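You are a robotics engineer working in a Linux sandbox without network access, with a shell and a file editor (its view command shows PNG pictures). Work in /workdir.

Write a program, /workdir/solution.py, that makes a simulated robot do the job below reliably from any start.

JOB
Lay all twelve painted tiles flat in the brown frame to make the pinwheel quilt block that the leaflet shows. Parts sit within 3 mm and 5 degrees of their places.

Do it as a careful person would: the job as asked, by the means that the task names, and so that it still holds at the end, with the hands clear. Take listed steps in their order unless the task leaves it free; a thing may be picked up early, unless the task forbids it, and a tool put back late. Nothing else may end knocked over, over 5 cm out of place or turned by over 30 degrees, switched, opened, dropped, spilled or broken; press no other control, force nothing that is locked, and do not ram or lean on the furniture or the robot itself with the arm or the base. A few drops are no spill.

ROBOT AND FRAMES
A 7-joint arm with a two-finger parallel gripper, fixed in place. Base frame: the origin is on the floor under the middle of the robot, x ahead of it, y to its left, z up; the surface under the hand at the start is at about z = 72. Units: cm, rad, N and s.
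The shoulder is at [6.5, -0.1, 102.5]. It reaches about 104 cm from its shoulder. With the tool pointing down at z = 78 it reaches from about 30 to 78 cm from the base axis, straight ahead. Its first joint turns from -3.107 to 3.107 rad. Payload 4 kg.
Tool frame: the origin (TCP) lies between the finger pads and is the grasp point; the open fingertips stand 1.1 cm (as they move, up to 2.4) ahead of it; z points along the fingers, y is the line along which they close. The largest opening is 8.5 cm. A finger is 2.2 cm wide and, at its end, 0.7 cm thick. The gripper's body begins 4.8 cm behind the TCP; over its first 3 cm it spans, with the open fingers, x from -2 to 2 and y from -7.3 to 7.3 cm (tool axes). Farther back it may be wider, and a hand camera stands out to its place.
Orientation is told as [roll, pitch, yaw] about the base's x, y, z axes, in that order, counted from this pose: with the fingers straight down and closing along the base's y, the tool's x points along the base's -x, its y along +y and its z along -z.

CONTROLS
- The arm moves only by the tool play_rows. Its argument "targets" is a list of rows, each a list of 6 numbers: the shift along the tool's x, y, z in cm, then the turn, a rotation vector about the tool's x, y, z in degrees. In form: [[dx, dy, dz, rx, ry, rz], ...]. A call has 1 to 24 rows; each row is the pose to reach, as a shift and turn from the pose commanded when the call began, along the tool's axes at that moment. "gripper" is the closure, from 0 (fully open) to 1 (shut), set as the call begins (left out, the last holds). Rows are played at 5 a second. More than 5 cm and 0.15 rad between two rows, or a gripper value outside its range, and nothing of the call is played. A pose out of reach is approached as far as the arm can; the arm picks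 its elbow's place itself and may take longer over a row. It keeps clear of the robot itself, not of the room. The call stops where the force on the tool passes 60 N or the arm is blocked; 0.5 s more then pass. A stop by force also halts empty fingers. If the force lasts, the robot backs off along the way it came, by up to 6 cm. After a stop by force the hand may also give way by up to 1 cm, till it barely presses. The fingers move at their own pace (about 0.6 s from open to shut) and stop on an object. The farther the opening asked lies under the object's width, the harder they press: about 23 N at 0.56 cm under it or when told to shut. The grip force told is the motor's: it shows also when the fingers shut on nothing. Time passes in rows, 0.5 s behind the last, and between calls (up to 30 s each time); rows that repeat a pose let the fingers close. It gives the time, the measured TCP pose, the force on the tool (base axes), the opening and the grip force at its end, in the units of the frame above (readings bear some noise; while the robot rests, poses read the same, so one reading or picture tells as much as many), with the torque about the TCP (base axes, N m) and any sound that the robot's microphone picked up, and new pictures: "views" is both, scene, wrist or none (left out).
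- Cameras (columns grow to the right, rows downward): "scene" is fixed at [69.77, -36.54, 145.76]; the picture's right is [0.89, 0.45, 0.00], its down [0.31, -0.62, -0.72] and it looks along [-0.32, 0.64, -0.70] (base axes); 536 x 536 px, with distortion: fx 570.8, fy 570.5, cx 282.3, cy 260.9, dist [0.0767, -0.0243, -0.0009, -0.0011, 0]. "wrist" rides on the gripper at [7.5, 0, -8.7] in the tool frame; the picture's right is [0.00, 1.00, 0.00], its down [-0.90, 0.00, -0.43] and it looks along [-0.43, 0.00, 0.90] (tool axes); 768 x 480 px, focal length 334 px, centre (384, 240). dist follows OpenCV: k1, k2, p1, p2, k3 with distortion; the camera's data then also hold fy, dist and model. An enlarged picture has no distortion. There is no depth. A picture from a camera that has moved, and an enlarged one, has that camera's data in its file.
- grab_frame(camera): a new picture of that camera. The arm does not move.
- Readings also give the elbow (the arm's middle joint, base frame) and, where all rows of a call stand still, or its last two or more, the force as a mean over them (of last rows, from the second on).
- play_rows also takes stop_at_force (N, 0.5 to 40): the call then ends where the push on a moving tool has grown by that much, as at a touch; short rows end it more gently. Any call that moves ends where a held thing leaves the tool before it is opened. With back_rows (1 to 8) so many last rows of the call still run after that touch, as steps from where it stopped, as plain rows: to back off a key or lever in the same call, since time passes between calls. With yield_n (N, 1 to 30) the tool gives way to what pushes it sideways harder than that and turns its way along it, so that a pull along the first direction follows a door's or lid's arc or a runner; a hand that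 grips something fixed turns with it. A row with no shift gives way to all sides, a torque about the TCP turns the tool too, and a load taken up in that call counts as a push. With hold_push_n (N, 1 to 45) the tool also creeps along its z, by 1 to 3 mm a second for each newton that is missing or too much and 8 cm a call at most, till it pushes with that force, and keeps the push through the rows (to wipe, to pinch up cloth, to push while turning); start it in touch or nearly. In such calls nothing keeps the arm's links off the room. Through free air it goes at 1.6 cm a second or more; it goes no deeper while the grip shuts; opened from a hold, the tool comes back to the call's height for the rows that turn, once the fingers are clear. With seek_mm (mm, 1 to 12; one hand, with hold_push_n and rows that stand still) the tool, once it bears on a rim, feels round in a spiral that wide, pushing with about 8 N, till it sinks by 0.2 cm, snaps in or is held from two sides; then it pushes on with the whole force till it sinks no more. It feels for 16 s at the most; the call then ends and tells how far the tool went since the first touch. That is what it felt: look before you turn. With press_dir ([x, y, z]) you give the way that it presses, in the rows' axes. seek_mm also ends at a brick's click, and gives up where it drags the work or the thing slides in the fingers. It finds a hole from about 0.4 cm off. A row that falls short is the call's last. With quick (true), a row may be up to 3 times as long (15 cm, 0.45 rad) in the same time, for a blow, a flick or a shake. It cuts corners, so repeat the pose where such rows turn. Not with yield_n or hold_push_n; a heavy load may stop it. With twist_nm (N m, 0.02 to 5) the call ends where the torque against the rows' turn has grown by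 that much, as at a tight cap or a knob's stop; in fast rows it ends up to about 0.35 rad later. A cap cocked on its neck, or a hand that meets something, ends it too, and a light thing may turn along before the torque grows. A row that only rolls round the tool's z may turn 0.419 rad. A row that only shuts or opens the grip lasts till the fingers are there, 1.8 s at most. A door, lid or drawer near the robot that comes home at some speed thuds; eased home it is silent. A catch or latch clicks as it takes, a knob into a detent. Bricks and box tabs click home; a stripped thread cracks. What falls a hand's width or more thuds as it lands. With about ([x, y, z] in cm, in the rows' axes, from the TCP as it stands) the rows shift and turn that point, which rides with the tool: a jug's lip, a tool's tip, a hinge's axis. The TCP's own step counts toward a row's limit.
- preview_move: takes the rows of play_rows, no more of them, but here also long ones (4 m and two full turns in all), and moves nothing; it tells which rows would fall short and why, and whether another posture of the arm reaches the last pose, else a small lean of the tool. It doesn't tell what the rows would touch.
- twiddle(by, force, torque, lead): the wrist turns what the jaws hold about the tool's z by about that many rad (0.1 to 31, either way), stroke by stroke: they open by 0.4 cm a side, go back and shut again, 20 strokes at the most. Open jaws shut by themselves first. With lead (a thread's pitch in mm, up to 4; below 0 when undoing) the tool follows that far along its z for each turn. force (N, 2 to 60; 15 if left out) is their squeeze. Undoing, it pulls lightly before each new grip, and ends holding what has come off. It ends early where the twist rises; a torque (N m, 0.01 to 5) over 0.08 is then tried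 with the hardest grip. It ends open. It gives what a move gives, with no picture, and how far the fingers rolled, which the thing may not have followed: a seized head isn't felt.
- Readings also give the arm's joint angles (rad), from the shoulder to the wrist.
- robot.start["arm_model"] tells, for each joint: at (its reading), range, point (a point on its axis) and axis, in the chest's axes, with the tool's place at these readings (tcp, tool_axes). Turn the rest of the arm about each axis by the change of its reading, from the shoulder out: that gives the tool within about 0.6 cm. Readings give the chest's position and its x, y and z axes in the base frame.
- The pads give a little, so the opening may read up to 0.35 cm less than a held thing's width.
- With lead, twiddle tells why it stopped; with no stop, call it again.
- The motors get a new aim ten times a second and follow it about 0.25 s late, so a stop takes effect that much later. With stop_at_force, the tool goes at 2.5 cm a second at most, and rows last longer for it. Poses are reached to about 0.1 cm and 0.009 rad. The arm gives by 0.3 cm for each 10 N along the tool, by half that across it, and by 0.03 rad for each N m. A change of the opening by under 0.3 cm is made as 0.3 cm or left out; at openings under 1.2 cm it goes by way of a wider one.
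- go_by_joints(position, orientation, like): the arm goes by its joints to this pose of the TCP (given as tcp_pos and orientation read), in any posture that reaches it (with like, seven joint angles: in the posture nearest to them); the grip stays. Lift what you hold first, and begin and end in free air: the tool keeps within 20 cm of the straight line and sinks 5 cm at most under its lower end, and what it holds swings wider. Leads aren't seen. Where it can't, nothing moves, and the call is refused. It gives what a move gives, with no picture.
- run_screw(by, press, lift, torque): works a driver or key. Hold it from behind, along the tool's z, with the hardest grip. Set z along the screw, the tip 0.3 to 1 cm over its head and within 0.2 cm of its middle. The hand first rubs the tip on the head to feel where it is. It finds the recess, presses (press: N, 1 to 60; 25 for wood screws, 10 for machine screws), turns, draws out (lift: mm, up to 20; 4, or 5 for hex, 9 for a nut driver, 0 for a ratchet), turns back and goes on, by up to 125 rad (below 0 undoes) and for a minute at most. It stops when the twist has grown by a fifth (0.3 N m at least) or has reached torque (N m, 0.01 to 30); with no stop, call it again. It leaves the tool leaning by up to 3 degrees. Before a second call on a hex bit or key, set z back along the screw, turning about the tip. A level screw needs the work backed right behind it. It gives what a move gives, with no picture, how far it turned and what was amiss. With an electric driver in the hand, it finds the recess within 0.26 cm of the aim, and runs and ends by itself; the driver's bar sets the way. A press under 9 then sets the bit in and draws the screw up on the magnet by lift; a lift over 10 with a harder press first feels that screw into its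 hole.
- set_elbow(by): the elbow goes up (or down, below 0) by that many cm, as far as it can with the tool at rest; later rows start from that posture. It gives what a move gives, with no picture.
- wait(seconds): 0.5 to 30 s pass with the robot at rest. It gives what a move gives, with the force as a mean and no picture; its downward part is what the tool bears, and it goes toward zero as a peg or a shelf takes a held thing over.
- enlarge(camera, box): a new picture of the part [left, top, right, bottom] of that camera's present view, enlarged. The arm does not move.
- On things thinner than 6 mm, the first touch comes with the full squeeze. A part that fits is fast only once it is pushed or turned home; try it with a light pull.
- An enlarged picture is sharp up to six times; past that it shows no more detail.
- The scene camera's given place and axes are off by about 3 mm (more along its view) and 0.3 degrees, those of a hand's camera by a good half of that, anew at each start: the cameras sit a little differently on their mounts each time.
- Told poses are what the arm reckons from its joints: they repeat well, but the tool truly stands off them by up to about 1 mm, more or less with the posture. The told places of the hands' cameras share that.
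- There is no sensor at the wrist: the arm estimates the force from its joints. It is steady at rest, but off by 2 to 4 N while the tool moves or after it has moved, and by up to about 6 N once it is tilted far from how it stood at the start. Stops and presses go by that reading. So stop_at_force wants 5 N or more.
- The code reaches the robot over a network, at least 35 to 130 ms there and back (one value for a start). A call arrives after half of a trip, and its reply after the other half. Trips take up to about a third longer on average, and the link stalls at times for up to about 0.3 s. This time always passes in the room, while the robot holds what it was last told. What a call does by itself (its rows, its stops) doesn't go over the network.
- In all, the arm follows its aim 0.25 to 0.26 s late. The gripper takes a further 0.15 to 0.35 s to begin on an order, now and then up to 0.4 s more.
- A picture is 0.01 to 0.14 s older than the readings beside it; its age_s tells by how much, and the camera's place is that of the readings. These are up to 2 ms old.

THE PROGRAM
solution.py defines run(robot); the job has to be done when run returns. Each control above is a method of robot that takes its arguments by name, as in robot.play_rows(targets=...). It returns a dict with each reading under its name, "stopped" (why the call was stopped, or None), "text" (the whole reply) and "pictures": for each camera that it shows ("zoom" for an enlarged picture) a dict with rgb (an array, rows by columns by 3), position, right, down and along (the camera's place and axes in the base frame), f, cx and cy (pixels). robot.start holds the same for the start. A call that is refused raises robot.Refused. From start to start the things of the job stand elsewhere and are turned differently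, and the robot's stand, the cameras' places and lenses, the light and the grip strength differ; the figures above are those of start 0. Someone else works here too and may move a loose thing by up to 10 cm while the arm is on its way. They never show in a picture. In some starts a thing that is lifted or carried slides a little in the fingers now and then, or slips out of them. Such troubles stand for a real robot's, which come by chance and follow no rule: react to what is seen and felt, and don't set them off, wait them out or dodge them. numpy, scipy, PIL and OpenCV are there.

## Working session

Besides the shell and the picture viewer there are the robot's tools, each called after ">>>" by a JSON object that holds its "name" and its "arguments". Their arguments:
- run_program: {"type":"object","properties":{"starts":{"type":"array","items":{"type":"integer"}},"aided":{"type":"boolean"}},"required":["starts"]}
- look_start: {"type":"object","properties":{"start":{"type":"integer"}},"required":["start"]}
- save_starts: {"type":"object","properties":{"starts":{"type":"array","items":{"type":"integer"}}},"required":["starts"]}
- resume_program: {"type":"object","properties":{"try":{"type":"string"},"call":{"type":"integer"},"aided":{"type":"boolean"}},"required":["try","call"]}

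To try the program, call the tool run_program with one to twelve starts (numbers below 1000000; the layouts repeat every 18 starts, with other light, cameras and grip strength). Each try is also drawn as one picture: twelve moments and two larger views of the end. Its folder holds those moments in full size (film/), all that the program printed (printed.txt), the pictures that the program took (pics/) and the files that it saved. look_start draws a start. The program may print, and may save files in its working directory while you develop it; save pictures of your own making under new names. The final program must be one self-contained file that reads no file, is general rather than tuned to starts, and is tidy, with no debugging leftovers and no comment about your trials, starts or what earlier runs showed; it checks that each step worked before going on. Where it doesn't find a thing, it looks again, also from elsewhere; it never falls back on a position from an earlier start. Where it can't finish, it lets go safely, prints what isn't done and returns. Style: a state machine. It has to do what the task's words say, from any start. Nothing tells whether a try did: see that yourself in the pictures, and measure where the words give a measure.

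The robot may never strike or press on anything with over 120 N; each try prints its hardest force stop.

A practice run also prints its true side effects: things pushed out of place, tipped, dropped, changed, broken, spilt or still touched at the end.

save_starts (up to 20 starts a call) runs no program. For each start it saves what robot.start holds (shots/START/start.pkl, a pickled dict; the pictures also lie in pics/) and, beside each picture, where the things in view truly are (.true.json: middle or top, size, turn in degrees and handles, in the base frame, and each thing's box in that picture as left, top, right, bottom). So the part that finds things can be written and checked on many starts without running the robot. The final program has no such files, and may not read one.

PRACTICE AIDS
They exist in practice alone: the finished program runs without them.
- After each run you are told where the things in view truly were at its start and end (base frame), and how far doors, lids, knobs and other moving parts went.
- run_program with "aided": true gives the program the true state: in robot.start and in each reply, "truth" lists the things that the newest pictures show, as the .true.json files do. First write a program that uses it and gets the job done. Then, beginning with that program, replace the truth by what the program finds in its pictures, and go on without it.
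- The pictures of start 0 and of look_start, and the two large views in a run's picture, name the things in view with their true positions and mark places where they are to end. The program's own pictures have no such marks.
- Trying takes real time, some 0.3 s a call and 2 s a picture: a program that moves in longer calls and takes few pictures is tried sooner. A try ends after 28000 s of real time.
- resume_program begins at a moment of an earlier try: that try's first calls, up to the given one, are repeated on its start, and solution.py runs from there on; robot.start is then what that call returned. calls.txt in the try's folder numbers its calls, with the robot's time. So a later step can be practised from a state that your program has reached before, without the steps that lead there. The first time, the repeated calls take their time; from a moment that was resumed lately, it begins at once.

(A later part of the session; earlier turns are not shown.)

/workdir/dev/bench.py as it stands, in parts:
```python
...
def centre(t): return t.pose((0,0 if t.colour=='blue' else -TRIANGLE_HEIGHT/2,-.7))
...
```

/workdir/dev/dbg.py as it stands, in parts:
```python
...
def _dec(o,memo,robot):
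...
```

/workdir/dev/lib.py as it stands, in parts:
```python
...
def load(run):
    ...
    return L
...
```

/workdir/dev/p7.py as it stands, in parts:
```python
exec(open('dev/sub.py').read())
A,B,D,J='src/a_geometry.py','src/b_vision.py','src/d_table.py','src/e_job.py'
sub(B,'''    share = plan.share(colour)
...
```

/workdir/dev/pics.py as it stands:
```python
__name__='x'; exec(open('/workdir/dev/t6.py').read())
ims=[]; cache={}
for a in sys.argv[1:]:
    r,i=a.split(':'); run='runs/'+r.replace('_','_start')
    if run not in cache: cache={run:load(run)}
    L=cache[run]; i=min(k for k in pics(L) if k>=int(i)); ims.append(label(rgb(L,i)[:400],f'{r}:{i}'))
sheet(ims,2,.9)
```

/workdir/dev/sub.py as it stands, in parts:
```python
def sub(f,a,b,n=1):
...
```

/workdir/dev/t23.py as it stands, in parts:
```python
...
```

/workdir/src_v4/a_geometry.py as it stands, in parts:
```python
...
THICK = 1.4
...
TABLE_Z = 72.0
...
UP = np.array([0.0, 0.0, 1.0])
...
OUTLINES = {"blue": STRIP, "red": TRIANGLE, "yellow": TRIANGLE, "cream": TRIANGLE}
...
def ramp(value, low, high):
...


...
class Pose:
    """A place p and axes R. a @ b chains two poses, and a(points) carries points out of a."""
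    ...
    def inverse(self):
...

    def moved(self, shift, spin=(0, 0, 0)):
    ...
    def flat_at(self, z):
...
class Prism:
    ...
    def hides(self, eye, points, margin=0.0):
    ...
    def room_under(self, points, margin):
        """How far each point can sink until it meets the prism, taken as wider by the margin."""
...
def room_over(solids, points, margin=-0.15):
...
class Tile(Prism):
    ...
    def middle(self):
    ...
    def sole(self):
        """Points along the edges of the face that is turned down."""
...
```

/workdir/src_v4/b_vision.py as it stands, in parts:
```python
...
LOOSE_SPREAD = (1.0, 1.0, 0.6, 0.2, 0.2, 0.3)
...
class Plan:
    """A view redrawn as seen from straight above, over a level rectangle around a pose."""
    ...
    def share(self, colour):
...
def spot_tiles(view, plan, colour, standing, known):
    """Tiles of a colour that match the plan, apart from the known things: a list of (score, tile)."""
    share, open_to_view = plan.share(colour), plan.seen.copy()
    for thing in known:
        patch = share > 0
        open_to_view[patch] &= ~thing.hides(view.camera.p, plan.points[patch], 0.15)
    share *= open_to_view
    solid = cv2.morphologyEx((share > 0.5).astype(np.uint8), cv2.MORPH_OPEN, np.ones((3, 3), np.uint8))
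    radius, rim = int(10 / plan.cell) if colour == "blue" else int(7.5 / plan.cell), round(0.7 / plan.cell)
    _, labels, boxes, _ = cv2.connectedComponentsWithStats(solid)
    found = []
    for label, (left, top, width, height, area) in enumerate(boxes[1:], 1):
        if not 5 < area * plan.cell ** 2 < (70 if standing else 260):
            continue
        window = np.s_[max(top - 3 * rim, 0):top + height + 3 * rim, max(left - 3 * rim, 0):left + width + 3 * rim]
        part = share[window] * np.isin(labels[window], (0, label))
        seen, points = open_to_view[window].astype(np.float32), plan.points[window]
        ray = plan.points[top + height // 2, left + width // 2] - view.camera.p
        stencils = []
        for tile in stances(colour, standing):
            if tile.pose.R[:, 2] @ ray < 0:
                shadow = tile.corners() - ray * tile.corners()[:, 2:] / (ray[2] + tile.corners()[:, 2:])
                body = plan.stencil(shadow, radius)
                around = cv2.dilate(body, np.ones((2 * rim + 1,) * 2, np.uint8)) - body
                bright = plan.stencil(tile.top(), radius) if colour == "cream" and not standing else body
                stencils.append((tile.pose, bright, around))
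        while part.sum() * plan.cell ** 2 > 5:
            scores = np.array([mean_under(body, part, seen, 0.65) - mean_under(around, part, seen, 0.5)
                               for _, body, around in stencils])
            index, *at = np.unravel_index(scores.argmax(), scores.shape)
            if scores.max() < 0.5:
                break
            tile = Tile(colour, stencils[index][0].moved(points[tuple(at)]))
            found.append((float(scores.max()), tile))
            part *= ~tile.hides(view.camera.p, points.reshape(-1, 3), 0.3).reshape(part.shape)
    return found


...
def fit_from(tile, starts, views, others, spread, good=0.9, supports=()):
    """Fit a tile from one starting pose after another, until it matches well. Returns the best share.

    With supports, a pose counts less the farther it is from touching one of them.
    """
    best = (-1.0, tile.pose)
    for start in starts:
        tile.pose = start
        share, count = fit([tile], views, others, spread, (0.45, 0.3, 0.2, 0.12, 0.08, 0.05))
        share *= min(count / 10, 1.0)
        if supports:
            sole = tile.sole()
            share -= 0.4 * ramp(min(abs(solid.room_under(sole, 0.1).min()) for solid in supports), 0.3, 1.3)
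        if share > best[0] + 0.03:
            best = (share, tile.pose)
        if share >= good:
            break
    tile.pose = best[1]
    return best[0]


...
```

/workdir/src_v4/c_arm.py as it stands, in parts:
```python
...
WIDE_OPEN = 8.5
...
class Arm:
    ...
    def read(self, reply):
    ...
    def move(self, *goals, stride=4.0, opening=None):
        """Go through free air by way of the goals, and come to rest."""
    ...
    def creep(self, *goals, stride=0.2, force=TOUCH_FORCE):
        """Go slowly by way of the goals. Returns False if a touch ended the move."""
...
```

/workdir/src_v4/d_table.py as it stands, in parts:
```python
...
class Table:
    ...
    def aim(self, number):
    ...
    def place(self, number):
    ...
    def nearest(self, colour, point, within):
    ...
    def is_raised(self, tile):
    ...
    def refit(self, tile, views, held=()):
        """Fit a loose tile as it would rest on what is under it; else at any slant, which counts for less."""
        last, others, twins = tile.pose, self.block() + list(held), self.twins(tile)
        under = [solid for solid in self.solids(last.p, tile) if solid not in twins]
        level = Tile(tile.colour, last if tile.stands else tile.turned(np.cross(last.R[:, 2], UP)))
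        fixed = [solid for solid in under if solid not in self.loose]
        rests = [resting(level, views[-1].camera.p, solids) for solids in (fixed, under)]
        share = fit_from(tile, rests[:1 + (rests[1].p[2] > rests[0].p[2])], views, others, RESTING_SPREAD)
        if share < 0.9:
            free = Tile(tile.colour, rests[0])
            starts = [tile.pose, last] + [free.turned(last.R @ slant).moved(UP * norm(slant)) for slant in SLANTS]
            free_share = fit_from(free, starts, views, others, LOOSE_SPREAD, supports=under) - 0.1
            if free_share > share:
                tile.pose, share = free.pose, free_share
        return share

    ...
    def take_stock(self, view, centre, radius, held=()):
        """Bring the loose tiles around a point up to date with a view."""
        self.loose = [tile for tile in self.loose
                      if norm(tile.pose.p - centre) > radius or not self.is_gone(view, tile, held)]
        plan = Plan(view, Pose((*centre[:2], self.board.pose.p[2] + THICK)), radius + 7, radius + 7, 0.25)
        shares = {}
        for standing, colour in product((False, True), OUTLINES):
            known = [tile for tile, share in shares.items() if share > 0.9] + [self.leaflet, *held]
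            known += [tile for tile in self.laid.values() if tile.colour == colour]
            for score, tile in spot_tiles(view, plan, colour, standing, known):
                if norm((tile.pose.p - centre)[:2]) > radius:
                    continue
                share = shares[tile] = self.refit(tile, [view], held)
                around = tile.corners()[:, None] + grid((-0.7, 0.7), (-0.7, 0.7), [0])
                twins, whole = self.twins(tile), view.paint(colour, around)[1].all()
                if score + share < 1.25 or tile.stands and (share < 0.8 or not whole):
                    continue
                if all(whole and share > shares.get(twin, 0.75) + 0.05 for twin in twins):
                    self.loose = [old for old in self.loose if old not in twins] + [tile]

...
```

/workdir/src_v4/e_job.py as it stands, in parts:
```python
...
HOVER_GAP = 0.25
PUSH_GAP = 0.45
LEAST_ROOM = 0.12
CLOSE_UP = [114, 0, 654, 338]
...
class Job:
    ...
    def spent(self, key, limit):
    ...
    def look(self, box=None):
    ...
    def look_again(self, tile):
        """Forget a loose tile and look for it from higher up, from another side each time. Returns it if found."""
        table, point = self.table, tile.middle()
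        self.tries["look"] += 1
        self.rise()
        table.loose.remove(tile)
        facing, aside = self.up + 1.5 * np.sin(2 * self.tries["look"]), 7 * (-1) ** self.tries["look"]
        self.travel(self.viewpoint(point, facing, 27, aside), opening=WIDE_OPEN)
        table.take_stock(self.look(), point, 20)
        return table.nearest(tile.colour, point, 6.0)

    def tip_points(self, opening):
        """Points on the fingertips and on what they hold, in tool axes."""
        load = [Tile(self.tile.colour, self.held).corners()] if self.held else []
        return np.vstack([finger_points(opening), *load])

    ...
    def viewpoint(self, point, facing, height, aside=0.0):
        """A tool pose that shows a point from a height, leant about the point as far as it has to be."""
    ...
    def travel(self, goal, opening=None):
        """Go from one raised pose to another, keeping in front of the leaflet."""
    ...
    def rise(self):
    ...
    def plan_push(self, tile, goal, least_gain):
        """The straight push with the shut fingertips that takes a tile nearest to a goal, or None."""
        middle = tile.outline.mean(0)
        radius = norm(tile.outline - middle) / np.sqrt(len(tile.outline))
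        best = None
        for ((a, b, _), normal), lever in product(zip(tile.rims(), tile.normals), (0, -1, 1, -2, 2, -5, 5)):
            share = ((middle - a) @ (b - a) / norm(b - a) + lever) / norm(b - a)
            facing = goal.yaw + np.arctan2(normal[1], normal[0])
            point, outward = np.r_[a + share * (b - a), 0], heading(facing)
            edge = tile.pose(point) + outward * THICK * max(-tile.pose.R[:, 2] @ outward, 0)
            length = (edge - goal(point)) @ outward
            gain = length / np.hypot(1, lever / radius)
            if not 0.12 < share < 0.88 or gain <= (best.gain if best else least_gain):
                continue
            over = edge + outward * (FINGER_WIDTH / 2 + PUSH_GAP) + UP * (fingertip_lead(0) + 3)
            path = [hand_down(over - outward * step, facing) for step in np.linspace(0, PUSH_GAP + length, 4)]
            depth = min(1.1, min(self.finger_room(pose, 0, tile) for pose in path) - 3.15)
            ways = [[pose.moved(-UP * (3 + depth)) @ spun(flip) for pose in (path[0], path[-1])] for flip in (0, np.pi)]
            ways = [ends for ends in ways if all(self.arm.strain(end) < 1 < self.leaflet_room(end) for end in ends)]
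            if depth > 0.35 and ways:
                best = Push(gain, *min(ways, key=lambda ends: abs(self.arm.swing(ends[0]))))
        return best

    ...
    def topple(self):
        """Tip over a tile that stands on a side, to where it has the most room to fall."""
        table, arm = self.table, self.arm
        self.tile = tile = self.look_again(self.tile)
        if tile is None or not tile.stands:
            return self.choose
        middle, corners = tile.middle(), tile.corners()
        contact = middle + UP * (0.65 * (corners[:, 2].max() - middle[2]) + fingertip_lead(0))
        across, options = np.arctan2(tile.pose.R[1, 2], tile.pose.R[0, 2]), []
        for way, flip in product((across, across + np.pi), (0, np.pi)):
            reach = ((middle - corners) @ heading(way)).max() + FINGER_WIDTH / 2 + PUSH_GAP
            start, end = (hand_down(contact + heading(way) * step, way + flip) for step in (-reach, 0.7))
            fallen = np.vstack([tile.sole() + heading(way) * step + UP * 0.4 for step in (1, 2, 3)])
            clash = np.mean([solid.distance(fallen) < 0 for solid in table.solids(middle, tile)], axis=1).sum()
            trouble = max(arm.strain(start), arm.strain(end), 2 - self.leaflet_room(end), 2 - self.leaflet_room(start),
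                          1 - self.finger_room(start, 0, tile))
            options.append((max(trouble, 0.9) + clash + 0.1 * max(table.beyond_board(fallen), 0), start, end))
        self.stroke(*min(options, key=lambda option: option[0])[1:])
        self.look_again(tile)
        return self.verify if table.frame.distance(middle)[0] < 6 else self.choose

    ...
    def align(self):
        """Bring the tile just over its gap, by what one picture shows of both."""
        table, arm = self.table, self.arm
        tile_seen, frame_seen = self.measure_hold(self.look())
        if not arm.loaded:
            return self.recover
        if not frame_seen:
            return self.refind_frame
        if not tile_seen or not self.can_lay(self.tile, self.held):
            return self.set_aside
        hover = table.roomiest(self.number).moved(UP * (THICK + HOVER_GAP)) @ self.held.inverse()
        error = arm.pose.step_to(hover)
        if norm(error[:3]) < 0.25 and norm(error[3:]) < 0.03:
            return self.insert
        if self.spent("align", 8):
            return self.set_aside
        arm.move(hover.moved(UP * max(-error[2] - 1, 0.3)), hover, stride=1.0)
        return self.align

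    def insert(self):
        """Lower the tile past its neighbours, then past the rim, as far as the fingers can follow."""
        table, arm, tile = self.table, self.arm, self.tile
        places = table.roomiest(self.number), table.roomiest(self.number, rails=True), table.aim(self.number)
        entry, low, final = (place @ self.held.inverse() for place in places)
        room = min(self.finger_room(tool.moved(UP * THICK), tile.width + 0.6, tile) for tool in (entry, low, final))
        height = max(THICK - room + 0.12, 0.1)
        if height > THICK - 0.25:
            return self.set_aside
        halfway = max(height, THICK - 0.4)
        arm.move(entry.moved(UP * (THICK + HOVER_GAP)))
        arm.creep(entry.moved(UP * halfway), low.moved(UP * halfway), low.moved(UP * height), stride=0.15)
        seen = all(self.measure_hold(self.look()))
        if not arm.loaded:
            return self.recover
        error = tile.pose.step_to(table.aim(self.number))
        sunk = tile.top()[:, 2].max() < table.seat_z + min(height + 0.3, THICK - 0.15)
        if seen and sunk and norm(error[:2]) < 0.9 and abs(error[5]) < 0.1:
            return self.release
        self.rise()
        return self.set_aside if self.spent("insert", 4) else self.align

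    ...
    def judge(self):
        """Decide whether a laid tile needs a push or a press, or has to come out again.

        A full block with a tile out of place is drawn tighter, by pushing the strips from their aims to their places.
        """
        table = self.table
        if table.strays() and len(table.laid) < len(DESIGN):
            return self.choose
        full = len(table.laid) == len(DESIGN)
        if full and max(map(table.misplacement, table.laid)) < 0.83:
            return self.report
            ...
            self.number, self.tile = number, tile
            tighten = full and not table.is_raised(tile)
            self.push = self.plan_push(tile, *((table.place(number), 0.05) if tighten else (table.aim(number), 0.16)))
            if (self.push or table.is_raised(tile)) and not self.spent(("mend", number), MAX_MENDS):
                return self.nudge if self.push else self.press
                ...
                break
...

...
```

View /workdir/runs/020_start37/film.png

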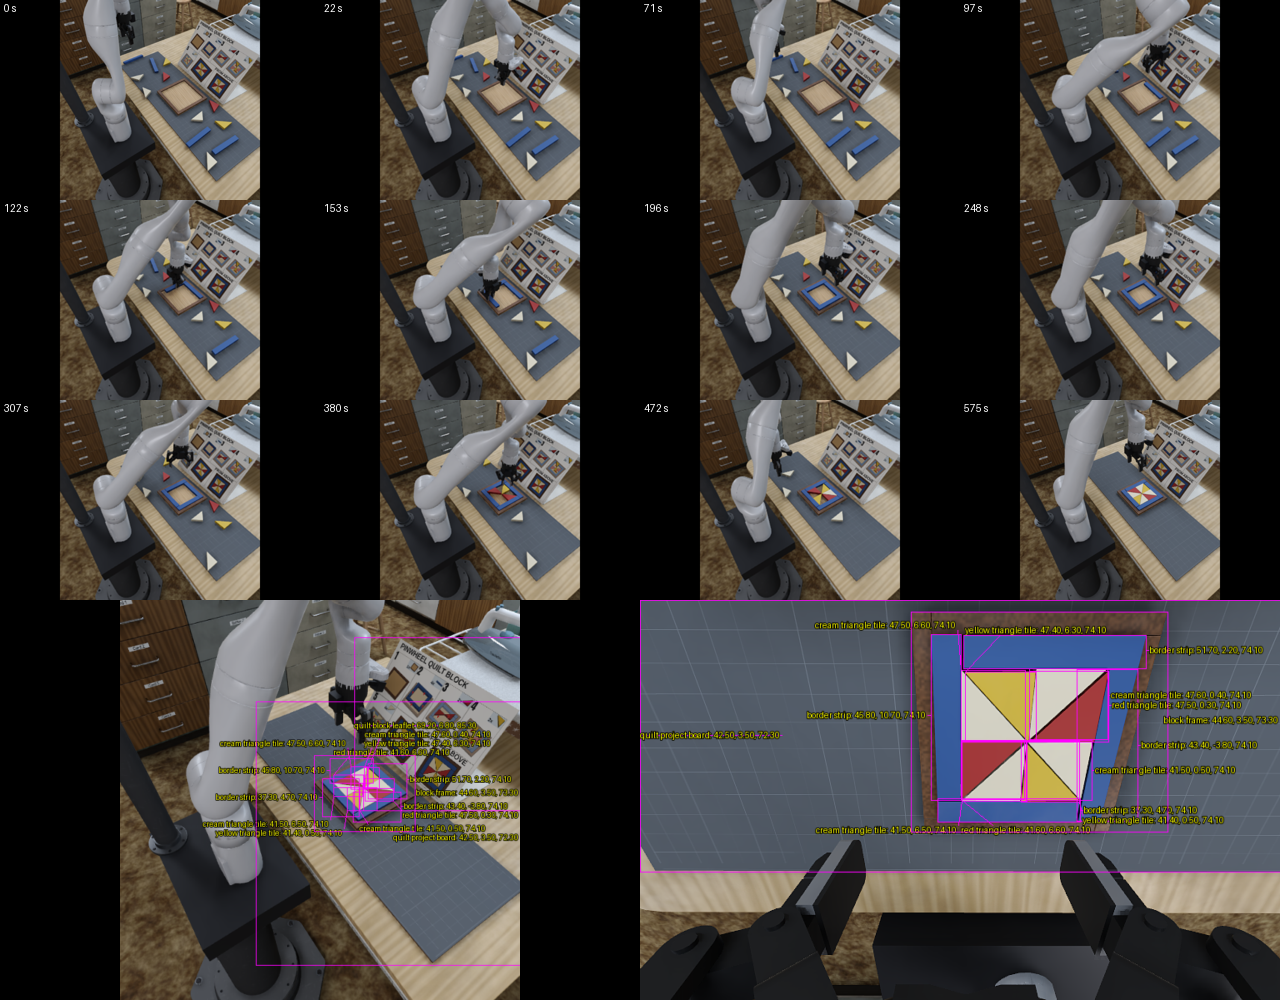

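```bash
cd /workdir && sed -n '/^\[[67][0-9][0-9]\]/p' runs/019_start16/trace.txt | cut -c1-200 | tail -22; python3 dev/t23.py runs/019_start16 635 && cat dev/bench.py
```

```text
[722] choose>inspect slot 11 cream (57.3 32.6 74.0) cost 0.02
[722] inspect>pick q1.00 err(-0.04 0.04 -0.01) dyaw -0.3 tilt 0/0 cost 0.00 rp(0 0) swing 1.8
[726] pick>carry w 4.16 f 38.0
[732] align>align q(0.94 0.98) hold(-0.07 0.03 -0.04)(-0.1 1.6 -0.2) at (-0.06 0.00 4.08) -0.2d t1.5 gaps(0.20 0.18 0.17 -0.00 0.16 0.13 0.18 0.11 0.14)
[734] align>insert q(0.98 0.99) hold(-0.11 0.01 -0.01)(-0.1 1.0 -0.2) at (0.05 -0.00 1.65) -0.2d t0.6 gaps(0.11 0.11 0.25 0.08 0.25 0.12 0.26 0.14 0.13)
[735] insert>release q(1.00 0.99) hold(-0.10 0.03 0.05)(-0.1 0.5 -0.1) at (0.09 0.02 0.66) -0.1d t0.6 gaps(0.11 0.07 0.29 0.10 0.27 0.14 0.28 0.16 0.15) q3 0.2 sw -2.3
[741] verify>judge q(1.00 1.00 0.95 0.98 0.99 0.99 0.99 0.92 0.95 0.99 1.00 1.00 1.00 1.00) (0.06 0.07 -0.00) 0.2d t0.1 gaps(0.19 0.02 0.28 0.07 0.25 0.16 0.25 0.14 0.18) err(0.02 0.04 0.02) dyaw 0.3 
[745] judge>nudge slot 0 (0.05 0.06 0.00) 0.0d t0.1 gain 0.06
[745] nudge>verify 
[752] verify>judge q(1.00 1.00 0.83 0.99 0.97 0.92 0.99 0.82 0.88 1.00 1.00 1.00 1.00 1.00) (0.05 0.01 0.01) 0.2d t0.0 gaps(0.18 0.15 0.22 0.00 -0.00 0.11 0.05 0.03) err(-0.04 -0.03 -0.03) dyaw 0.4 ti
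[756] judge>nudge slot 0 (0.05 0.01 0.01) 0.2d t0.0 gain 0.05
[756] nudge>verify 
[763] verify>judge q(1.00 1.00 0.94 0.99 1.00 0.99 1.00 0.86 0.98 0.97 1.00 1.00 1.00 1.00) (-0.03 0.02 0.00) 0.4d t0.0 gaps(0.10 0.18 0.18 -0.02 -0.01 0.04 0.02 0.10) err(0.06 -0.05 0.01) dyaw 0.4 ti
[767] judge>nudge slot 1 (0.07 0.07 0.00) 0.0d t0.0 gain 0.07
[767] nudge>verify 
[774] verify>judge q(1.00 0.99 0.90 0.97 0.92 0.99 1.00 0.97 0.92 1.00 1.00 1.00 1.00 1.00) (-0.05 0.06 -0.00) -0.0d t0.0 gaps(0.08 0.01 -0.01 0.57 0.03 0.18 0.13 0.01) err(-0.01 -0.03 -0.01) dyaw 0.2
[778] judge>nudge slot 1 (-0.05 0.06 -0.00) -0.0d t0.0 gain 0.06
[778] nudge>verify 
[785] verify>judge q(0.98 0.96 0.81 0.97 0.94 0.94 1.00 0.84 0.86 0.99 1.00 1.00 1.00 1.00) (-0.06 0.02 0.00) -0.1d t0.1 gaps(0.04 0.02 -0.00 0.52 0.00 0.15 0.13 0.04) err(0.09 -0.01 -0.02) dyaw 0.2 t
[789] judge>nudge slot 3 (0.07 0.08 -0.01) -0.1d t0.1 gain 0.08
[789] nudge>verify 
[796] verify>judge q(1.00 0.99 0.97 0.96 0.88 1.00 1.00 0.66 0.84 0.93 0.97 1.00 1.00 1.00 1.00) (0.06 0.04 0.00) 0.1d t0.0 gaps(0.17 0.11 -0.01 0.18 -0.01 -0.00 0.02 0.02) err(0.06 -0.00 -0.00) dyaw 
inspect [637, 639, 642]
637
  spot cream False [(0.94, [46.0, 39.7])]
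    cream 1 [46.  39.7 74. ] -> [45.9 39.6 74. ] tilt 1 q 0.82 err 2.18
  spot cream True [(0.8, [45.0, 40.0])]
    cream 1 [45.  40.  74.1] -> [45.5 40.3 74. ] tilt 89 q 0.56 err 1.71
639
    cream 2 [45.9 39.6 74. ] -> [45.2 40.8 76.1] tilt 0 q 0.50 err 1.68
642
  spot cream False [(0.69, [44.2, 41.0])]
    cream 1 [44.2 41.  74. ] -> [44.3 41.  74. ] tilt 1 q 0.80 err 1.83
  spot cream True [(0.69, [46.0, 41.0])]
    cream 1 [46.  41.  74.1] -> [46.6 40.6 76.4] tilt 79 q 0.49 err 2.64
# take_stock and the two-view fit against the truth, on recorded aided runs
__name__='x'; exec(open('/workdir/dev/t6.py').read())
src=open('/workdir/dev/dbg.py').read(); exec(src[src.index('class _Blank'):])
import multiprocessing as mp, os
cv2.setNumThreads(1)
def centre(t): return t.pose((0,0 if t.colour=='blue' else -TRIANGLE_HEIGHT/2,-.7))
def tts(L,i): return [t for t in things(L,i) if 'strip' in t['name'] or 'tri' in t['name']]
def col(t): return 'blue' if 'strip' in t['name'] else t['name'].split()[0]
def errs(tile,T):
    T=[t for t in T if col(t)==tile.colour]
    if not T: return 99,99,None
    t=min(T,key=lambda t:norm(centre(tile)-t['centre'])); tl=min(t['tilt'],180-t['tilt'])
    return norm(centre(tile)-t['centre']),abs(np.degrees(tile.pose.tilt)-tl),t
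def cases(run):
    L=load(run); S=pickle.load(open(run+'/snaps.pkl','rb')); P=pics(L); out=[]
    for k,(c,name,enc) in enumerate(S[:-1]):
        if name in('inspect','survey','recover','topple'):
            ps=[i for i in P if c<i<=S[k+1][0]]
            if ps: out.append((name,ps,enc,S[k+1][2]))
    return L,out
def setup(L,case,i):
    name,ps,enc,nxt=case
    j=_dec(nxt if name=='survey' else enc,{},None); tb=j.table
    v=view_at(L,i,j.grey,j.mount); v.learn_grey(tb.bare_board()); return j,tb,v
def mid(v):
    d=v.camera.R[:,2]+.17*v.camera.R[:,1]; return v.camera.p+d*(74-v.camera.p[2])/d[2]
def one(run):
    L,C=cases(run); R=[]; t0=time.process_time()
    for case in C:
        name,ps,enc,nxt=case
        for i in (ps if name in('survey','topple') else ps[:1]):
            j,tb,v=setup(L,case,i); last=j.tile; tb.loose=[]
            c=last.pose.p if name=='inspect' else mid(v); rad=16 if name=='inspect' else 30
            tb.take_stock(v,c,rad); T=tts(L,i); hit=[]
            for t in tb.loose:
                e,a,tt=errs(t,T); whole=v.paint(t.colour,t.corners()[:,None]+grid((-.7,.7),(-.7,.7),[0]))[1].all()
                kind='ghost' if e>2.5 else 'dup' if id(tt) in hit else 'bad' if e>.6 or a>7 else 'ok'
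                hit.append(id(tt)); R.append((name[0]+('W' if whole else 'p'),kind,run,i,t.colour,round(e,2),round(a),tt and tt['tilt']))
            for t in T:
                p=np.array(t['centre']); r=8 if col(t)=='blue' else 5
                if id(t) not in hit and norm(p[:2]-c[:2])<rad-r and tb.frame.distance(p*[1,1,0]+[0,0,73.5])[0]>0 and v.paint('blue',p+grid((-r,0,r),(-r,0,r),[0])*.7)[1].all():
                    R.append((name[0]+'W','miss',run,i,col(t),0,0,t['tilt']))
            if name=='inspect' and len(ps)>1:
                t=tb.nearest(last.colour,last.pose.p,3.0)
                if t and not getattr(t,'stands',False):
                    v2=setup(L,case,ps[1])[2]
                    q=tb.refit(t,[v,v2]) if hasattr(tb,'refit') else fit_loose(t,[v,v2],tb.things()); e,a,tt=errs(t,tts(L,ps[1]))
                    R.append(('2v','low' if q<.75 else 'bad' if e>.35 or a>4 else 'ok',run,ps[1],t.colour,round(e,2),round(a),tt and tt['tilt'],round(q,2)))
    return R,time.process_time()-t0
if sys.argv[0].endswith('bench.py'):
    __name__='__main__'; one.__module__='__main__'
    runs=sorted(sum([glob.glob(a) for a in sys.argv[2:]],[]))
    with mp.Pool(min(len(runs),os.cpu_count())) as p: RR=p.map(one,runs)
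    R=sum([r for r,_ in RR],[]); print(sorted(Counter(r[:2] for r in R).items()),'cpu',round(sum(t for _,t in RR)))
    bad=[r for r in R if r[1]!='ok' and r[0] in sys.argv[1].split(',')]
    print(' | '.join(f"{r[0]} {r[1]} {r[2][5:].replace('start','')}:{r[3]} {r[4][0]} "+' '.join(map(str,r[5:])) for r in bad[:45]))
```

View /workdir/dev/v.png

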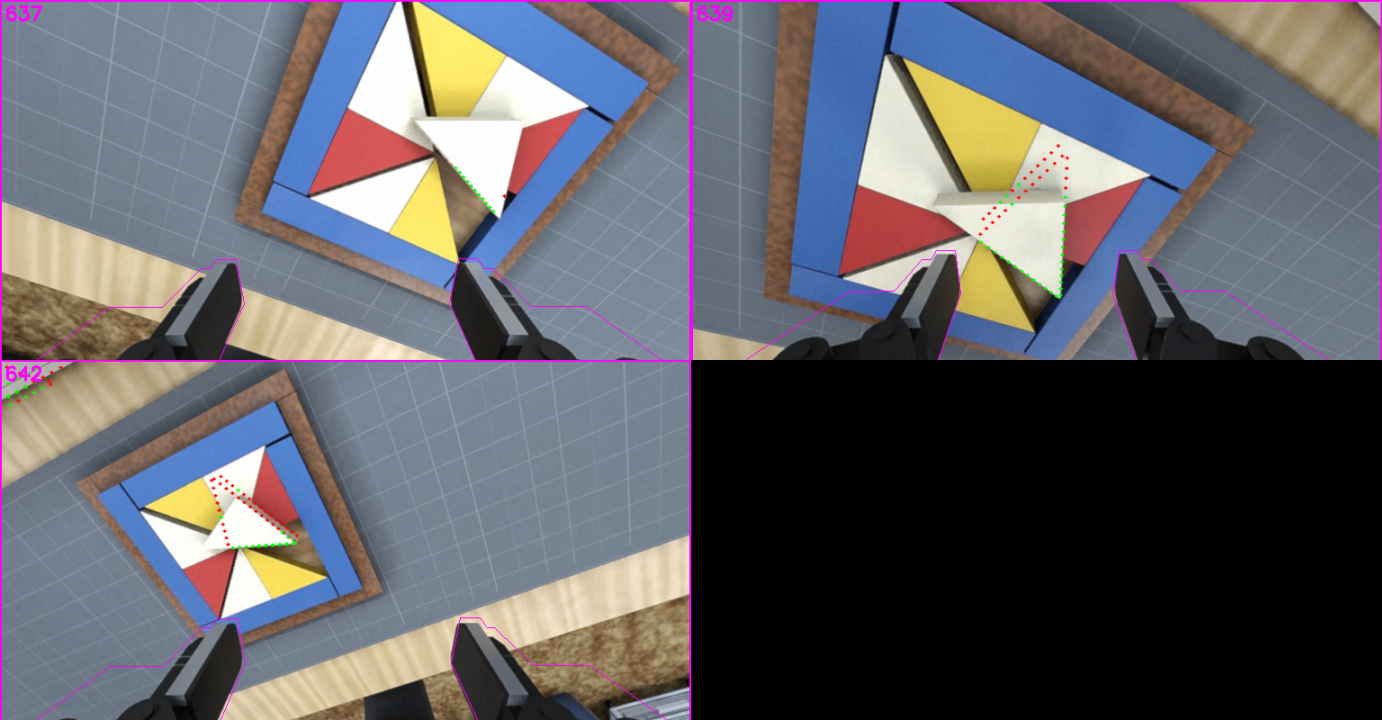

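```bash
cd /workdir && awk -F'[][]' '$2>=455 && $2<=590' runs/019_start16/trace.txt | cut -c1-235 | grep -v 'align>align' | head -50
```

```text
[455] choose>inspect slot 9 cream (49.3 19.7 74.0) cost 0.02
[455] inspect>pick q1.00 err(0.06 -0.03 0.03) dyaw -0.2 tilt 0/0 cost 0.00 rp(-0 0) swing -0.4
[459] pick>carry w 4.16 f 37.7
[466] align>insert q(1.00 0.99) hold(0.07 -0.04 -0.01)(-0.1 -0.6 0.0) at (-0.12 -0.07 1.75) -0.4d t0.2 gaps(0.20 0.25 0.24 0.17 0.38 0.23 0.47)
[467] insert>release q(1.00 0.99) hold(0.02 -0.03 -0.02)(-0.1 -0.8 0.0) at (0.05 -0.04 0.63) 0.1d t0.4 gaps(0.12 0.12 0.32 0.24 0.44 0.36 0.53) q3 0.5 sw -2.5
[473] verify>judge q(1.00 1.00 0.94 0.99 0.89 1.00 0.95 0.98 0.91 1.00 1.00 0.93 0.55 0.59) (0.04 0.06 0.01) -0.0d t0.1 gaps(0.21 0.05 0.25 0.26 0.54 0.42 0.59) err(0.04 -0.02 0.01) dyaw -0.0 tilt 0/0
[477] choose>inspect slot 10 cream (33.6 54.2 74.0) cost 0.02
[477] inspect>pick q1.00 err(-0.02 0.07 0.02) dyaw 0.2 tilt 0/0 cost 0.00 rp(-0 0) swing -1.9
[481] pick>carry w 4.16 f 37.4
[488] align>insert q(1.00 0.96) hold(-0.01 -0.02 0.05)(-0.0 -0.7 -0.0) at (-0.01 0.38 1.64) -1.4d t0.3 gaps(0.45 -0.17 -0.21 0.41 0.46 -0.09 0.37)
   [490] stopped: stopped in row 6: the force on the tool changed by as much as was asked; the commanded pos
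[489] insert>align q(1.00 0.86) hold(-0.01 -0.05 -0.02)(-0.1 -0.7 -0.0) at (-0.08 0.39 1.35) -1.4d t0.1 gaps(0.47 -0.12 -0.20 0.36 0.40 -0.14 0.38) q3 0.1 sw -0.9
[495] align>insert q(1.00 0.88) hold(0.01 -0.02 0.05)(-0.1 -0.9 -0.0) at (-0.10 0.38 1.64) -1.4d t0.1 gaps(0.47 -0.10 -0.21 0.34 0.39 -0.15 0.37)
   [497] stopped: stopped in row 9: the force on the tool changed by as much as was asked; the commanded pos
[496] insert>align q(1.00 0.85) hold(-0.03 -0.03 0.06)(-0.0 -0.3 -0.1) at (-0.15 0.33 1.25) -1.5d t0.7 gaps(0.47 -0.03 -0.26 0.27 0.34 -0.15 0.32 0.58) q3 0.1 sw -0.9
[502] align>insert q(1.00 0.82) hold(-0.03 -0.02 0.01)(-0.1 -0.8 -0.1) at (-0.09 0.49 1.58) -1.5d t0.2 gaps(0.56 -0.20 -0.09 0.44 0.51 -0.23 0.49)
   [504] stopped: stopped in row 8: the force on the tool changed by as much as was asked; the commanded pos
[503] insert>align q(1.00 0.81) hold(0.01 -0.02 -0.00)(-0.1 -0.8 -0.0) at (-0.13 0.46 1.41) -1.4d t0.3 gaps(0.55 -0.14 -0.13 0.38 0.48 -0.23 0.46) q3 0.1 sw -0.9
[509] align>insert q(1.00 0.83) hold(-0.01 -0.05 0.03)(-0.1 -0.9 -0.1) at (-0.02 0.44 1.59) -1.5d t0.2 gaps(0.50 -0.20 -0.15 0.44 0.46 -0.14 0.44)
   [511] stopped: stopped in row 6: the force on the tool changed by as much as was asked; the commanded pos
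[510] insert>align q(0.98 0.80) hold(-0.01 -0.04 0.02)(-0.1 -0.6 -0.0) at (-0.13 0.37 1.42) -1.4d t0.2 gaps(0.49 -0.08 -0.22 0.32 0.38 -0.16 0.36) q3 0.1 sw -0.9
[516] align>insert q(1.00 0.82) hold(-0.03 -0.02 0.01)(-0.1 -0.8 -0.0) at (-0.05 0.42 1.62) -1.5d t0.2 gaps(0.48 -0.17 -0.17 0.41 0.43 -0.15 0.42)
   [518] stopped: stopped in row 7: the force on the tool changed by as much as was asked; the commanded pos
[517] insert>set_aside q(1.00 0.79) hold(0.00 -0.04 0.01)(-0.1 -0.8 0.0) at (-0.13 0.31 1.37) -1.4d t0.3 gaps(0.44 -0.03 -0.29 0.27 0.35 -0.11 0.30 0.56) q3 0.1 sw -0.9
[521] set_aside>verify 
[528] verify>judge q(1.00 0.99 0.94 1.00 0.99 1.00 1.00 0.99 1.00 0.99 1.00 1.00) laid [0, 1, 2, 3, 4, 5, 6, 7, 8, 9] strays []
[532] judge>nudge slot 4 (0.06 -0.21 0.00) -4.2d t0.0 gain 0.29
[532] nudge>verify 
[539] verify>judge q(1.00 1.00 1.00 1.00 0.99 0.99 0.99 0.94 0.89 0.99 1.00 0.95 0.23 0.61) (0.00 0.14 0.01) -0.3d t0.1 gaps(-0.00 0.17 0.29 0.54 0.46 -0.04) err(0.10 0.08 0.00) dyaw -0.4 tilt 0/0
[543] judge>nudge slot 7 (-0.10 -0.22 0.00) -0.5d t0.1 gain 0.29
[543] nudge>verify 
[550] verify>judge q(1.00 0.99 0.98 0.98 0.99 1.00 0.99 0.98 0.90 0.99 1.00 0.99) (-0.06 0.09 -0.00) -0.4d t0.1 gaps(-0.01 0.22 0.29 0.26 0.53 0.56 0.21) err(-0.02 -0.03 -0.01) dyaw 0.7 tilt 0/0
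[554] choose>inspect slot 10 cream (45.2 23.4 74.0) cost 0.03
[554] inspect>pick q1.00 err(0.01 -0.04 0.03) dyaw -0.3 tilt 0/0 cost 0.00 rp(0 0) swing -1.3
[558] pick>carry w 4.16 f 38.4
[566] recover>verify c c c
[570] verify>judge q(1.00 0.99 0.94 1.00 0.99 1.00 0.99 0.96 0.93 0.94 1.00 1.00 0.54 0.98 0.27 0.48) laid [0, 1, 2, 3, 4, 5, 6, 7, 8, 9] strays [('cream', '(33.9 33.6 74.3)', 35)]
[574] choose>inspect slot 10 cream (33.9 33.6 74.3) cost 4.72
[574] inspect>pick q0.95 err(0.02 -0.04 -0.96) dyaw 0.5 tilt 37/37 cost 3.14 rp(7 -9) swing -0.8
[580] pick>carry w 4.2 f 38.0
[584] carry>set_aside 
[584] set_aside>verify 
```

```bash
cd /workdir && awk -F'[][]' '$2>=235 && $2<=345' runs/019_start9/trace.txt | cut -c1-235 | grep -v 'align>align' | head -40
```

```text
[239] verify>judge q(1.00 1.00 1.00 1.00 1.00 0.99 1.00 0.99) (0.16 -0.01 -0.00) -0.2d t0.0 gaps(0.28 0.24 0.21) err(-0.11 -0.03 -0.07) dyaw -0.3 tilt 0/0
[243] choose>inspect slot 6 yellow (28.9 57.4 74.0) cost 0.01
[243] inspect>pick q1.00 err(0.04 -0.05 -0.04) dyaw 0.3 tilt 0/0 cost 0.00 rp(-0 0) swing -0.1
[247] pick>carry w 4.16 f 37.2
[254] recover>verify c c c y c c c y
[258] verify>judge q(1.00 1.00 0.97 0.91 1.00 1.00 0.94 0.98 0.39 0.50 0.52 0.80) laid [0, 1, 2, 3, 4, 5] strays [('yellow', '(46.0 41.3 76.5)', 94)]
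[262] choose>topple 
[262] topple>verify 
[273] verify>judge q(1.00 1.00 0.89 0.93 1.00 1.00 0.98 0.99 0.42 0.52 0.66 0.94) laid [0, 1, 2, 3, 4, 5] strays [('yellow', '(46.1 42.6 74.8)', 90)]
[277] choose>topple 
[277] topple>choose 
[280] choose>inspect slot 6 yellow (68.3 19.9 74.0) cost 0.02
[280] inspect>pick q1.00 err(-0.05 0.03 -0.06) dyaw -0.2 tilt 0/0 cost 0.00 rp(0 -0) swing -1.0
[284] pick>carry w 4.16 f 37.1
[301] align>insert q(0.96 0.84) hold(0.04 -0.00 -0.05)(-0.6 8.2 0.4) at (-0.03 -0.15 1.46) 0.4d t0.3 gaps(0.19 0.04 -0.01 0.11)
   [303] stopped: stopped in row 7: the force on the tool changed by as much as was asked; the commanded pos
[302] insert>align q(0.96 0.85) hold(0.04 -0.02 -0.05)(-0.7 8.4 0.3) at (-0.00 -0.05 1.15) 0.4d t0.2 gaps(0.14 0.13 0.08 0.08) q3 -0.2 sw 0.8
[308] align>insert q(0.96 0.82) hold(0.05 -0.03 -0.05)(-0.9 8.5 0.3) at (0.01 -0.04 1.66) 0.3d t0.3 gaps(0.15 0.15 0.09 0.07)
   [310] stopped: stopped in row 9: the force on the tool changed by as much as was asked; the commanded pos
[309] insert>align q(1.00 0.84) hold(-0.04 -0.02 0.03)(-0.9 8.7 0.2) at (-0.06 0.02 1.20) 0.1d t0.4 gaps(0.06 0.15 0.13 0.14) q3 -0.2 sw 0.8
[315] align>insert q(1.00 0.83) hold(0.02 -0.02 -0.04)(-1.1 8.6 0.3) at (-0.04 -0.03 1.63) 0.2d t0.3 gaps(0.10 0.12 0.10 0.12)
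   [317] stopped: stopped in row 9: the force on the tool changed by as much as was asked; the commanded pos
[316] insert>align q(1.00 0.84) hold(-0.03 -0.03 0.03)(-1.2 9.0 0.1) at (-0.06 0.04 1.15) 0.1d t0.2 gaps(0.04 0.16 0.15 0.15) q3 -0.2 sw 0.8
[320] align>set_aside q(1.00 0.87) hold(0.05 -0.02 -0.00)(-1.2 8.6 0.1) at (-0.02 -0.05 3.39) 0.1d t0.2 gaps(0.12 0.12 0.06 0.11)
[321] set_aside>verify 
[328] verify>judge q(1.00 1.00 0.98 0.63 0.63 0.99 1.00 0.93 0.99 1.00 0.33 0.61) laid [0, 1, 2, 3, 4, 5] strays [('yellow', '(45.3 42.4 75.7)', 25)]
[332] choose>inspect slot 6 yellow (45.3 42.4 75.7) cost 0.81
[332] inspect>pick q0.87 err(0.15 0.05 -0.84) dyaw 2.1 tilt 29/27 cost 1.04 rp(0 0) swing -0.2
[336] pick>carry w 4.16 f 33.7
[340] carry>set_aside 
[340] set_aside>verify 
```

```bash
cd /workdir && cat > dev/t24.py <<'E'
# print laid offsets and the pushes that judge would plan at a snapshot: RUN CALL
exec(open('/workdir/dev/bench.py').read())
run=sys.argv[1]; S=pickle.load(open(run+'/snaps.pkl','rb'))
for c in sys.argv[2:]:
    s=[s for s in S if s[0]==int(c)][0]; j=_dec(s[2],{},None); tb=j.table; print(s[:2],{k:v for k,v in j.tries.items() if isinstance(k,tuple) and k[0]=='mend' and v})
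    for n,t in tb.laid.items():
        o=tb.place(n).inverse()@t.pose; p=j.plan_push(t,tb.aim(n),0.05)
        print('  ',n,o.p.round(2),round(np.degrees(o.yaw),1),'gain',p and round(p.gain,2))
E
python3 dev/t24.py runs/019_start16 476 531; python3 dev/pics.py 019_16:476 019_16:488 019_9:279 019_16:360
```

```text
(476, 'judge') {('mend', 2): 2, ('mend', 5): 1, ('mend', 8): 1}
   0 [0.05 0.06 0.  ] 0.0 gain None
   1 [0.07 0.07 0.01] 0.0 gain None
   2 [0.01 0.08 0.  ] 0.0 gain None
   3 [ 0.07  0.08 -0.01] -0.0 gain None
   4 [-0.07 -0.4   0.01] -5.1 gain None
   5 [-0.1   0.09 -0.  ] 0.0 gain None
   6 [0.21 0.41 0.  ] -0.0 gain None
   7 [-0.23 -0.07 -0.  ] -0.5 gain 0.15
   8 [ 0.4  -0.19  0.  ] -0.0 gain None
   9 [0.04 0.06 0.01] -0.0 gain None
(531, 'judge') {('mend', 2): 2, ('mend', 5): 1, ('mend', 8): 1}
   0 [ 0.04  0.07 -0.  ] 0.1 gain None
   1 [0.06 0.07 0.  ] 0.0 gain None
   2 [-0.01 -0.02  0.  ] -0.2 gain 0.13
   3 [ 0.06  0.09 -0.  ] 0.0 gain None
   4 [ 0.06 -0.21  0.  ] -4.2 gain 0.29
   5 [-0.1   0.09  0.  ] 0.0 gain None
   6 [0.23 0.42 0.  ] 0.0 gain None
   7 [-0.1  -0.22  0.  ] -0.6 gain 0.3
   8 [ 0.39 -0.19  0.  ] -0.0 gain None
   9 [0.05 0.06 0.  ] 0.0 gain None
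```

View /workdir/dev/v.png

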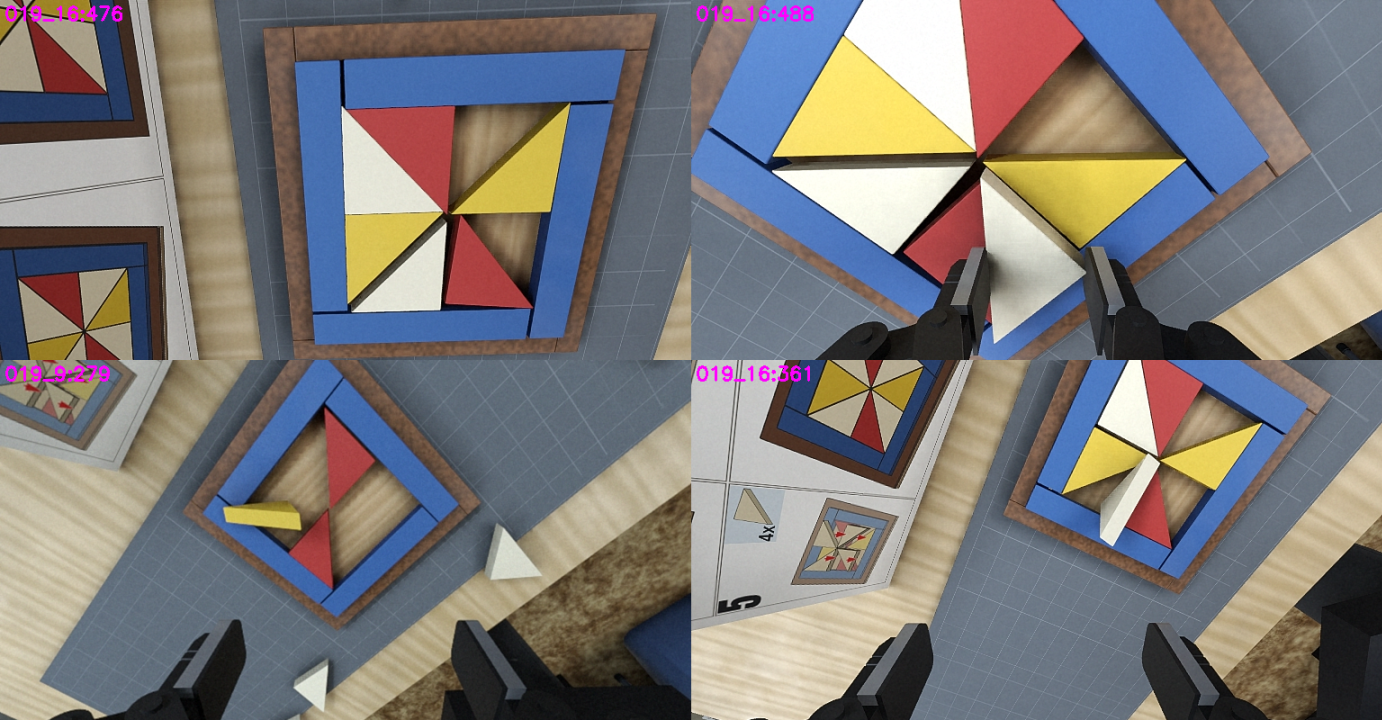

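```bash
cd /workdir && cat dev/sub.py && cat > dev/p8.py <<'E'
import sys; sys.path.insert(0,'/workdir/dev')
from sub import sub
V,T,J='b_vision.py','d_table.py','e_job.py'
sub(V,'''    share, open_to_view = plan.share(colour), plan.seen.copy()
    for thing in known:
        patch = share > 0
        open_to_view[patch] &= ~thing.hides(view.camera.p, plan.points[patch], 0.15)
''','''    share, open_to_view, eye = plan.share(colour), plan.seen.copy(), view.camera.p
    patch = share > 0
    on_table = eye + (plan.points[patch] - eye) * (eye[2] - TABLE_Z) / (eye[2] - plan.pose.p[2])
    for thing in known:
        open_to_view[patch] &= ~thing.hides(eye, on_table, 0.15)
''')
sub(V,"left + width // 2] - view.camera.p","left + width // 2] - eye")
sub(V,"part *= ~tile.hides(view.camera.p, points","part *= ~tile.hides(eye, points")
sub(V,'''    With supports, a pose counts less the farther it is from touching one of them.
''','''    With supports, which are sets of solids, a pose counts less the farther it is from resting on one set.
''')
sub(V,'''            sole = tile.sole()
            share -= 0.4 * ramp(min(abs(solid.room_under(sole, 0.1).min()) for solid in supports), 0.3, 1.3)
''','''            share -= 0.4 * ramp(min(abs(room_over(solids, tile.sole()).min()) for solids in supports), 0.3, 1.3)
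''')
sub(T,'''            free_share = fit_from(free, starts, views, others, LOOSE_SPREAD, supports=under) - 0.1
''','''            free_share = fit_from(free, starts, views, others, LOOSE_SPREAD, supports=(fixed, under)) - 0.1
''')
sub(T,'''        plan = Plan(view, Pose((*centre[:2], self.board.pose.p[2] + THICK)), radius + 7, radius + 7, 0.25)
        shares = {}
        for standing, colour in product((False, True), OUTLINES):
''','''        plans = [Plan(view, Pose((*centre[:2], self.board.pose.p[2] + THICK)), radius + 7, radius + 7, 0.25)]
        if self.laid:
            plans.append(Plan(view, self.frame.pose.flat_at(self.seat_z + THICK), 14, 14, 0.25))
        shares = {}
        for standing, plan, colour in product((False, True), plans, OUTLINES):
''')
sub(J,"PUSH_GAP = 0.45\n","PUSH_GAP = 0.3\nTIGHT = Pose((0, -0.12, 0))\n")
sub(J,"FINGER_WIDTH / 2 + PUSH_GAP\n            start, end","FINGER_WIDTH / 2 + 2 * PUSH_GAP\n            start, end")
sub(J,'''        """Forget a loose tile and look for it from higher up, from another side each time. Returns it if found."""
        table, point = self.table, tile.middle()
        self.tries["look"] += 1
        self.rise()
        table.loose.remove(tile)
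        facing, aside = self.up + 1.5 * np.sin(2 * self.tries["look"]), 7 * (-1) ** self.tries["look"]
        self.travel(self.viewpoint(point, facing, 27, aside), opening=WIDE_OPEN)
        table.take_stock(self.look(), point, 20)
        return table.nearest(tile.colour, point, 6.0)
''','''        """Forget a loose tile and look for it from higher up, from another side each time. Returns it if found."""
        table, point = self.table, tile.middle()
        self.rise()
        table.loose.remove(tile)
        for _ in range(3):
            self.tries["look"] += 1
            facing, aside = self.up + 1.5 * np.sin(2 * self.tries["look"]), 7 * (-1) ** self.tries["look"]
            self.travel(self.viewpoint(point, facing, 27, aside), opening=WIDE_OPEN)
            table.take_stock(self.look(), point, 20)
            found = table.nearest(tile.colour, point, 6.0)
            if found:
                break
        return found
''')
sub(J,'''        if tile is None or not tile.stands:
            return self.choose
        middle''','''        if tile is None or not tile.stands:
            return self.choose if tile else self.verify
        middle''')
sub(J,'''        arm.move(hover.moved(UP * max(-error[2] - 1, 0.3)), hover, stride=1.0)
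        return self.align
''','''        arm.move(hover.moved(UP * max(-error[2], 0.3)), stride=1.0)
        return self.align if arm.creep(hover, stride=0.4, force=10) else self.set_aside
''')
sub(J,'self.spent("insert", 4)','self.spent("insert", 2)')
sub(J,'''        A full block with a tile out of place is drawn tighter, by pushing the strips from their aims to their places.
''','''        A full block with a tile out of place is drawn tight, by pushing the strips inward until the seams close.
''')
sub(J,"table.laid)) < 0.83:","table.laid)) < 0.7:")
sub(J,'''            tighten = full and not table.is_raised(tile)
            self.push = self.plan_push(tile, *((table.place(number), 0.05) if tighten else (table.aim(number), 0.16)))
''','''            if full and tile.colour == "blue" and not table.is_raised(tile):
                self.push = self.plan_push(tile, table.place(number) @ TIGHT, 0.08)
            else:
                self.push = self.plan_push(tile, table.aim(number), 0.16)
''')
E
python3 dev/p8.py && dev/mk.sh && python3 dev/t23.py runs/019_start16 635 && python3 dev/t24.py runs/019_start16 476; nproc
```

```text
def sub(f,a,b,n=1):
    f='/workdir/'+f; s=open(f).read(); assert s.count(a)>=1,(f,a); open(f,'w').write(s.replace(a,b) if n==0 else s.replace(a,b,n))
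2Traceback (most recent call last):
  File "/workdir/dev/p8.py", line 4, in <module>
    sub(V,'''    share, open_to_view = plan.share(colour), plan.seen.copy()
    ~~~^^^^^^^^^^^^^^^^^^^^^^^^^^^^^^^^^^^^^^^^^^^^^^^^^^^^^^^^^^^^^^^^^^^^
        for thing in known:
        ^^^^^^^^^^^^^^^^^^^
    ...<6 lines>...
            open_to_view[patch] &= ~thing.hides(eye, on_table, 0.15)
            ^^^^^^^^^^^^^^^^^^^^^^^^^^^^^^^^^^^^^^^^^^^^^^^^^^^^^^^^
    ''')
    ^^^^
  File "/workdir/dev/sub.py", line 2, in sub
    f='/workdir/'+f; s=open(f).read(); assert s.count(a)>=1,(f,a); open(f,'w').write(s.replace(a,b) if n==0 else s.replace(a,b,n))
                       ~~~~^^^
FileNotFoundError: [Errno 2] No such file or directory: '/workdir/b_vision.py'
```

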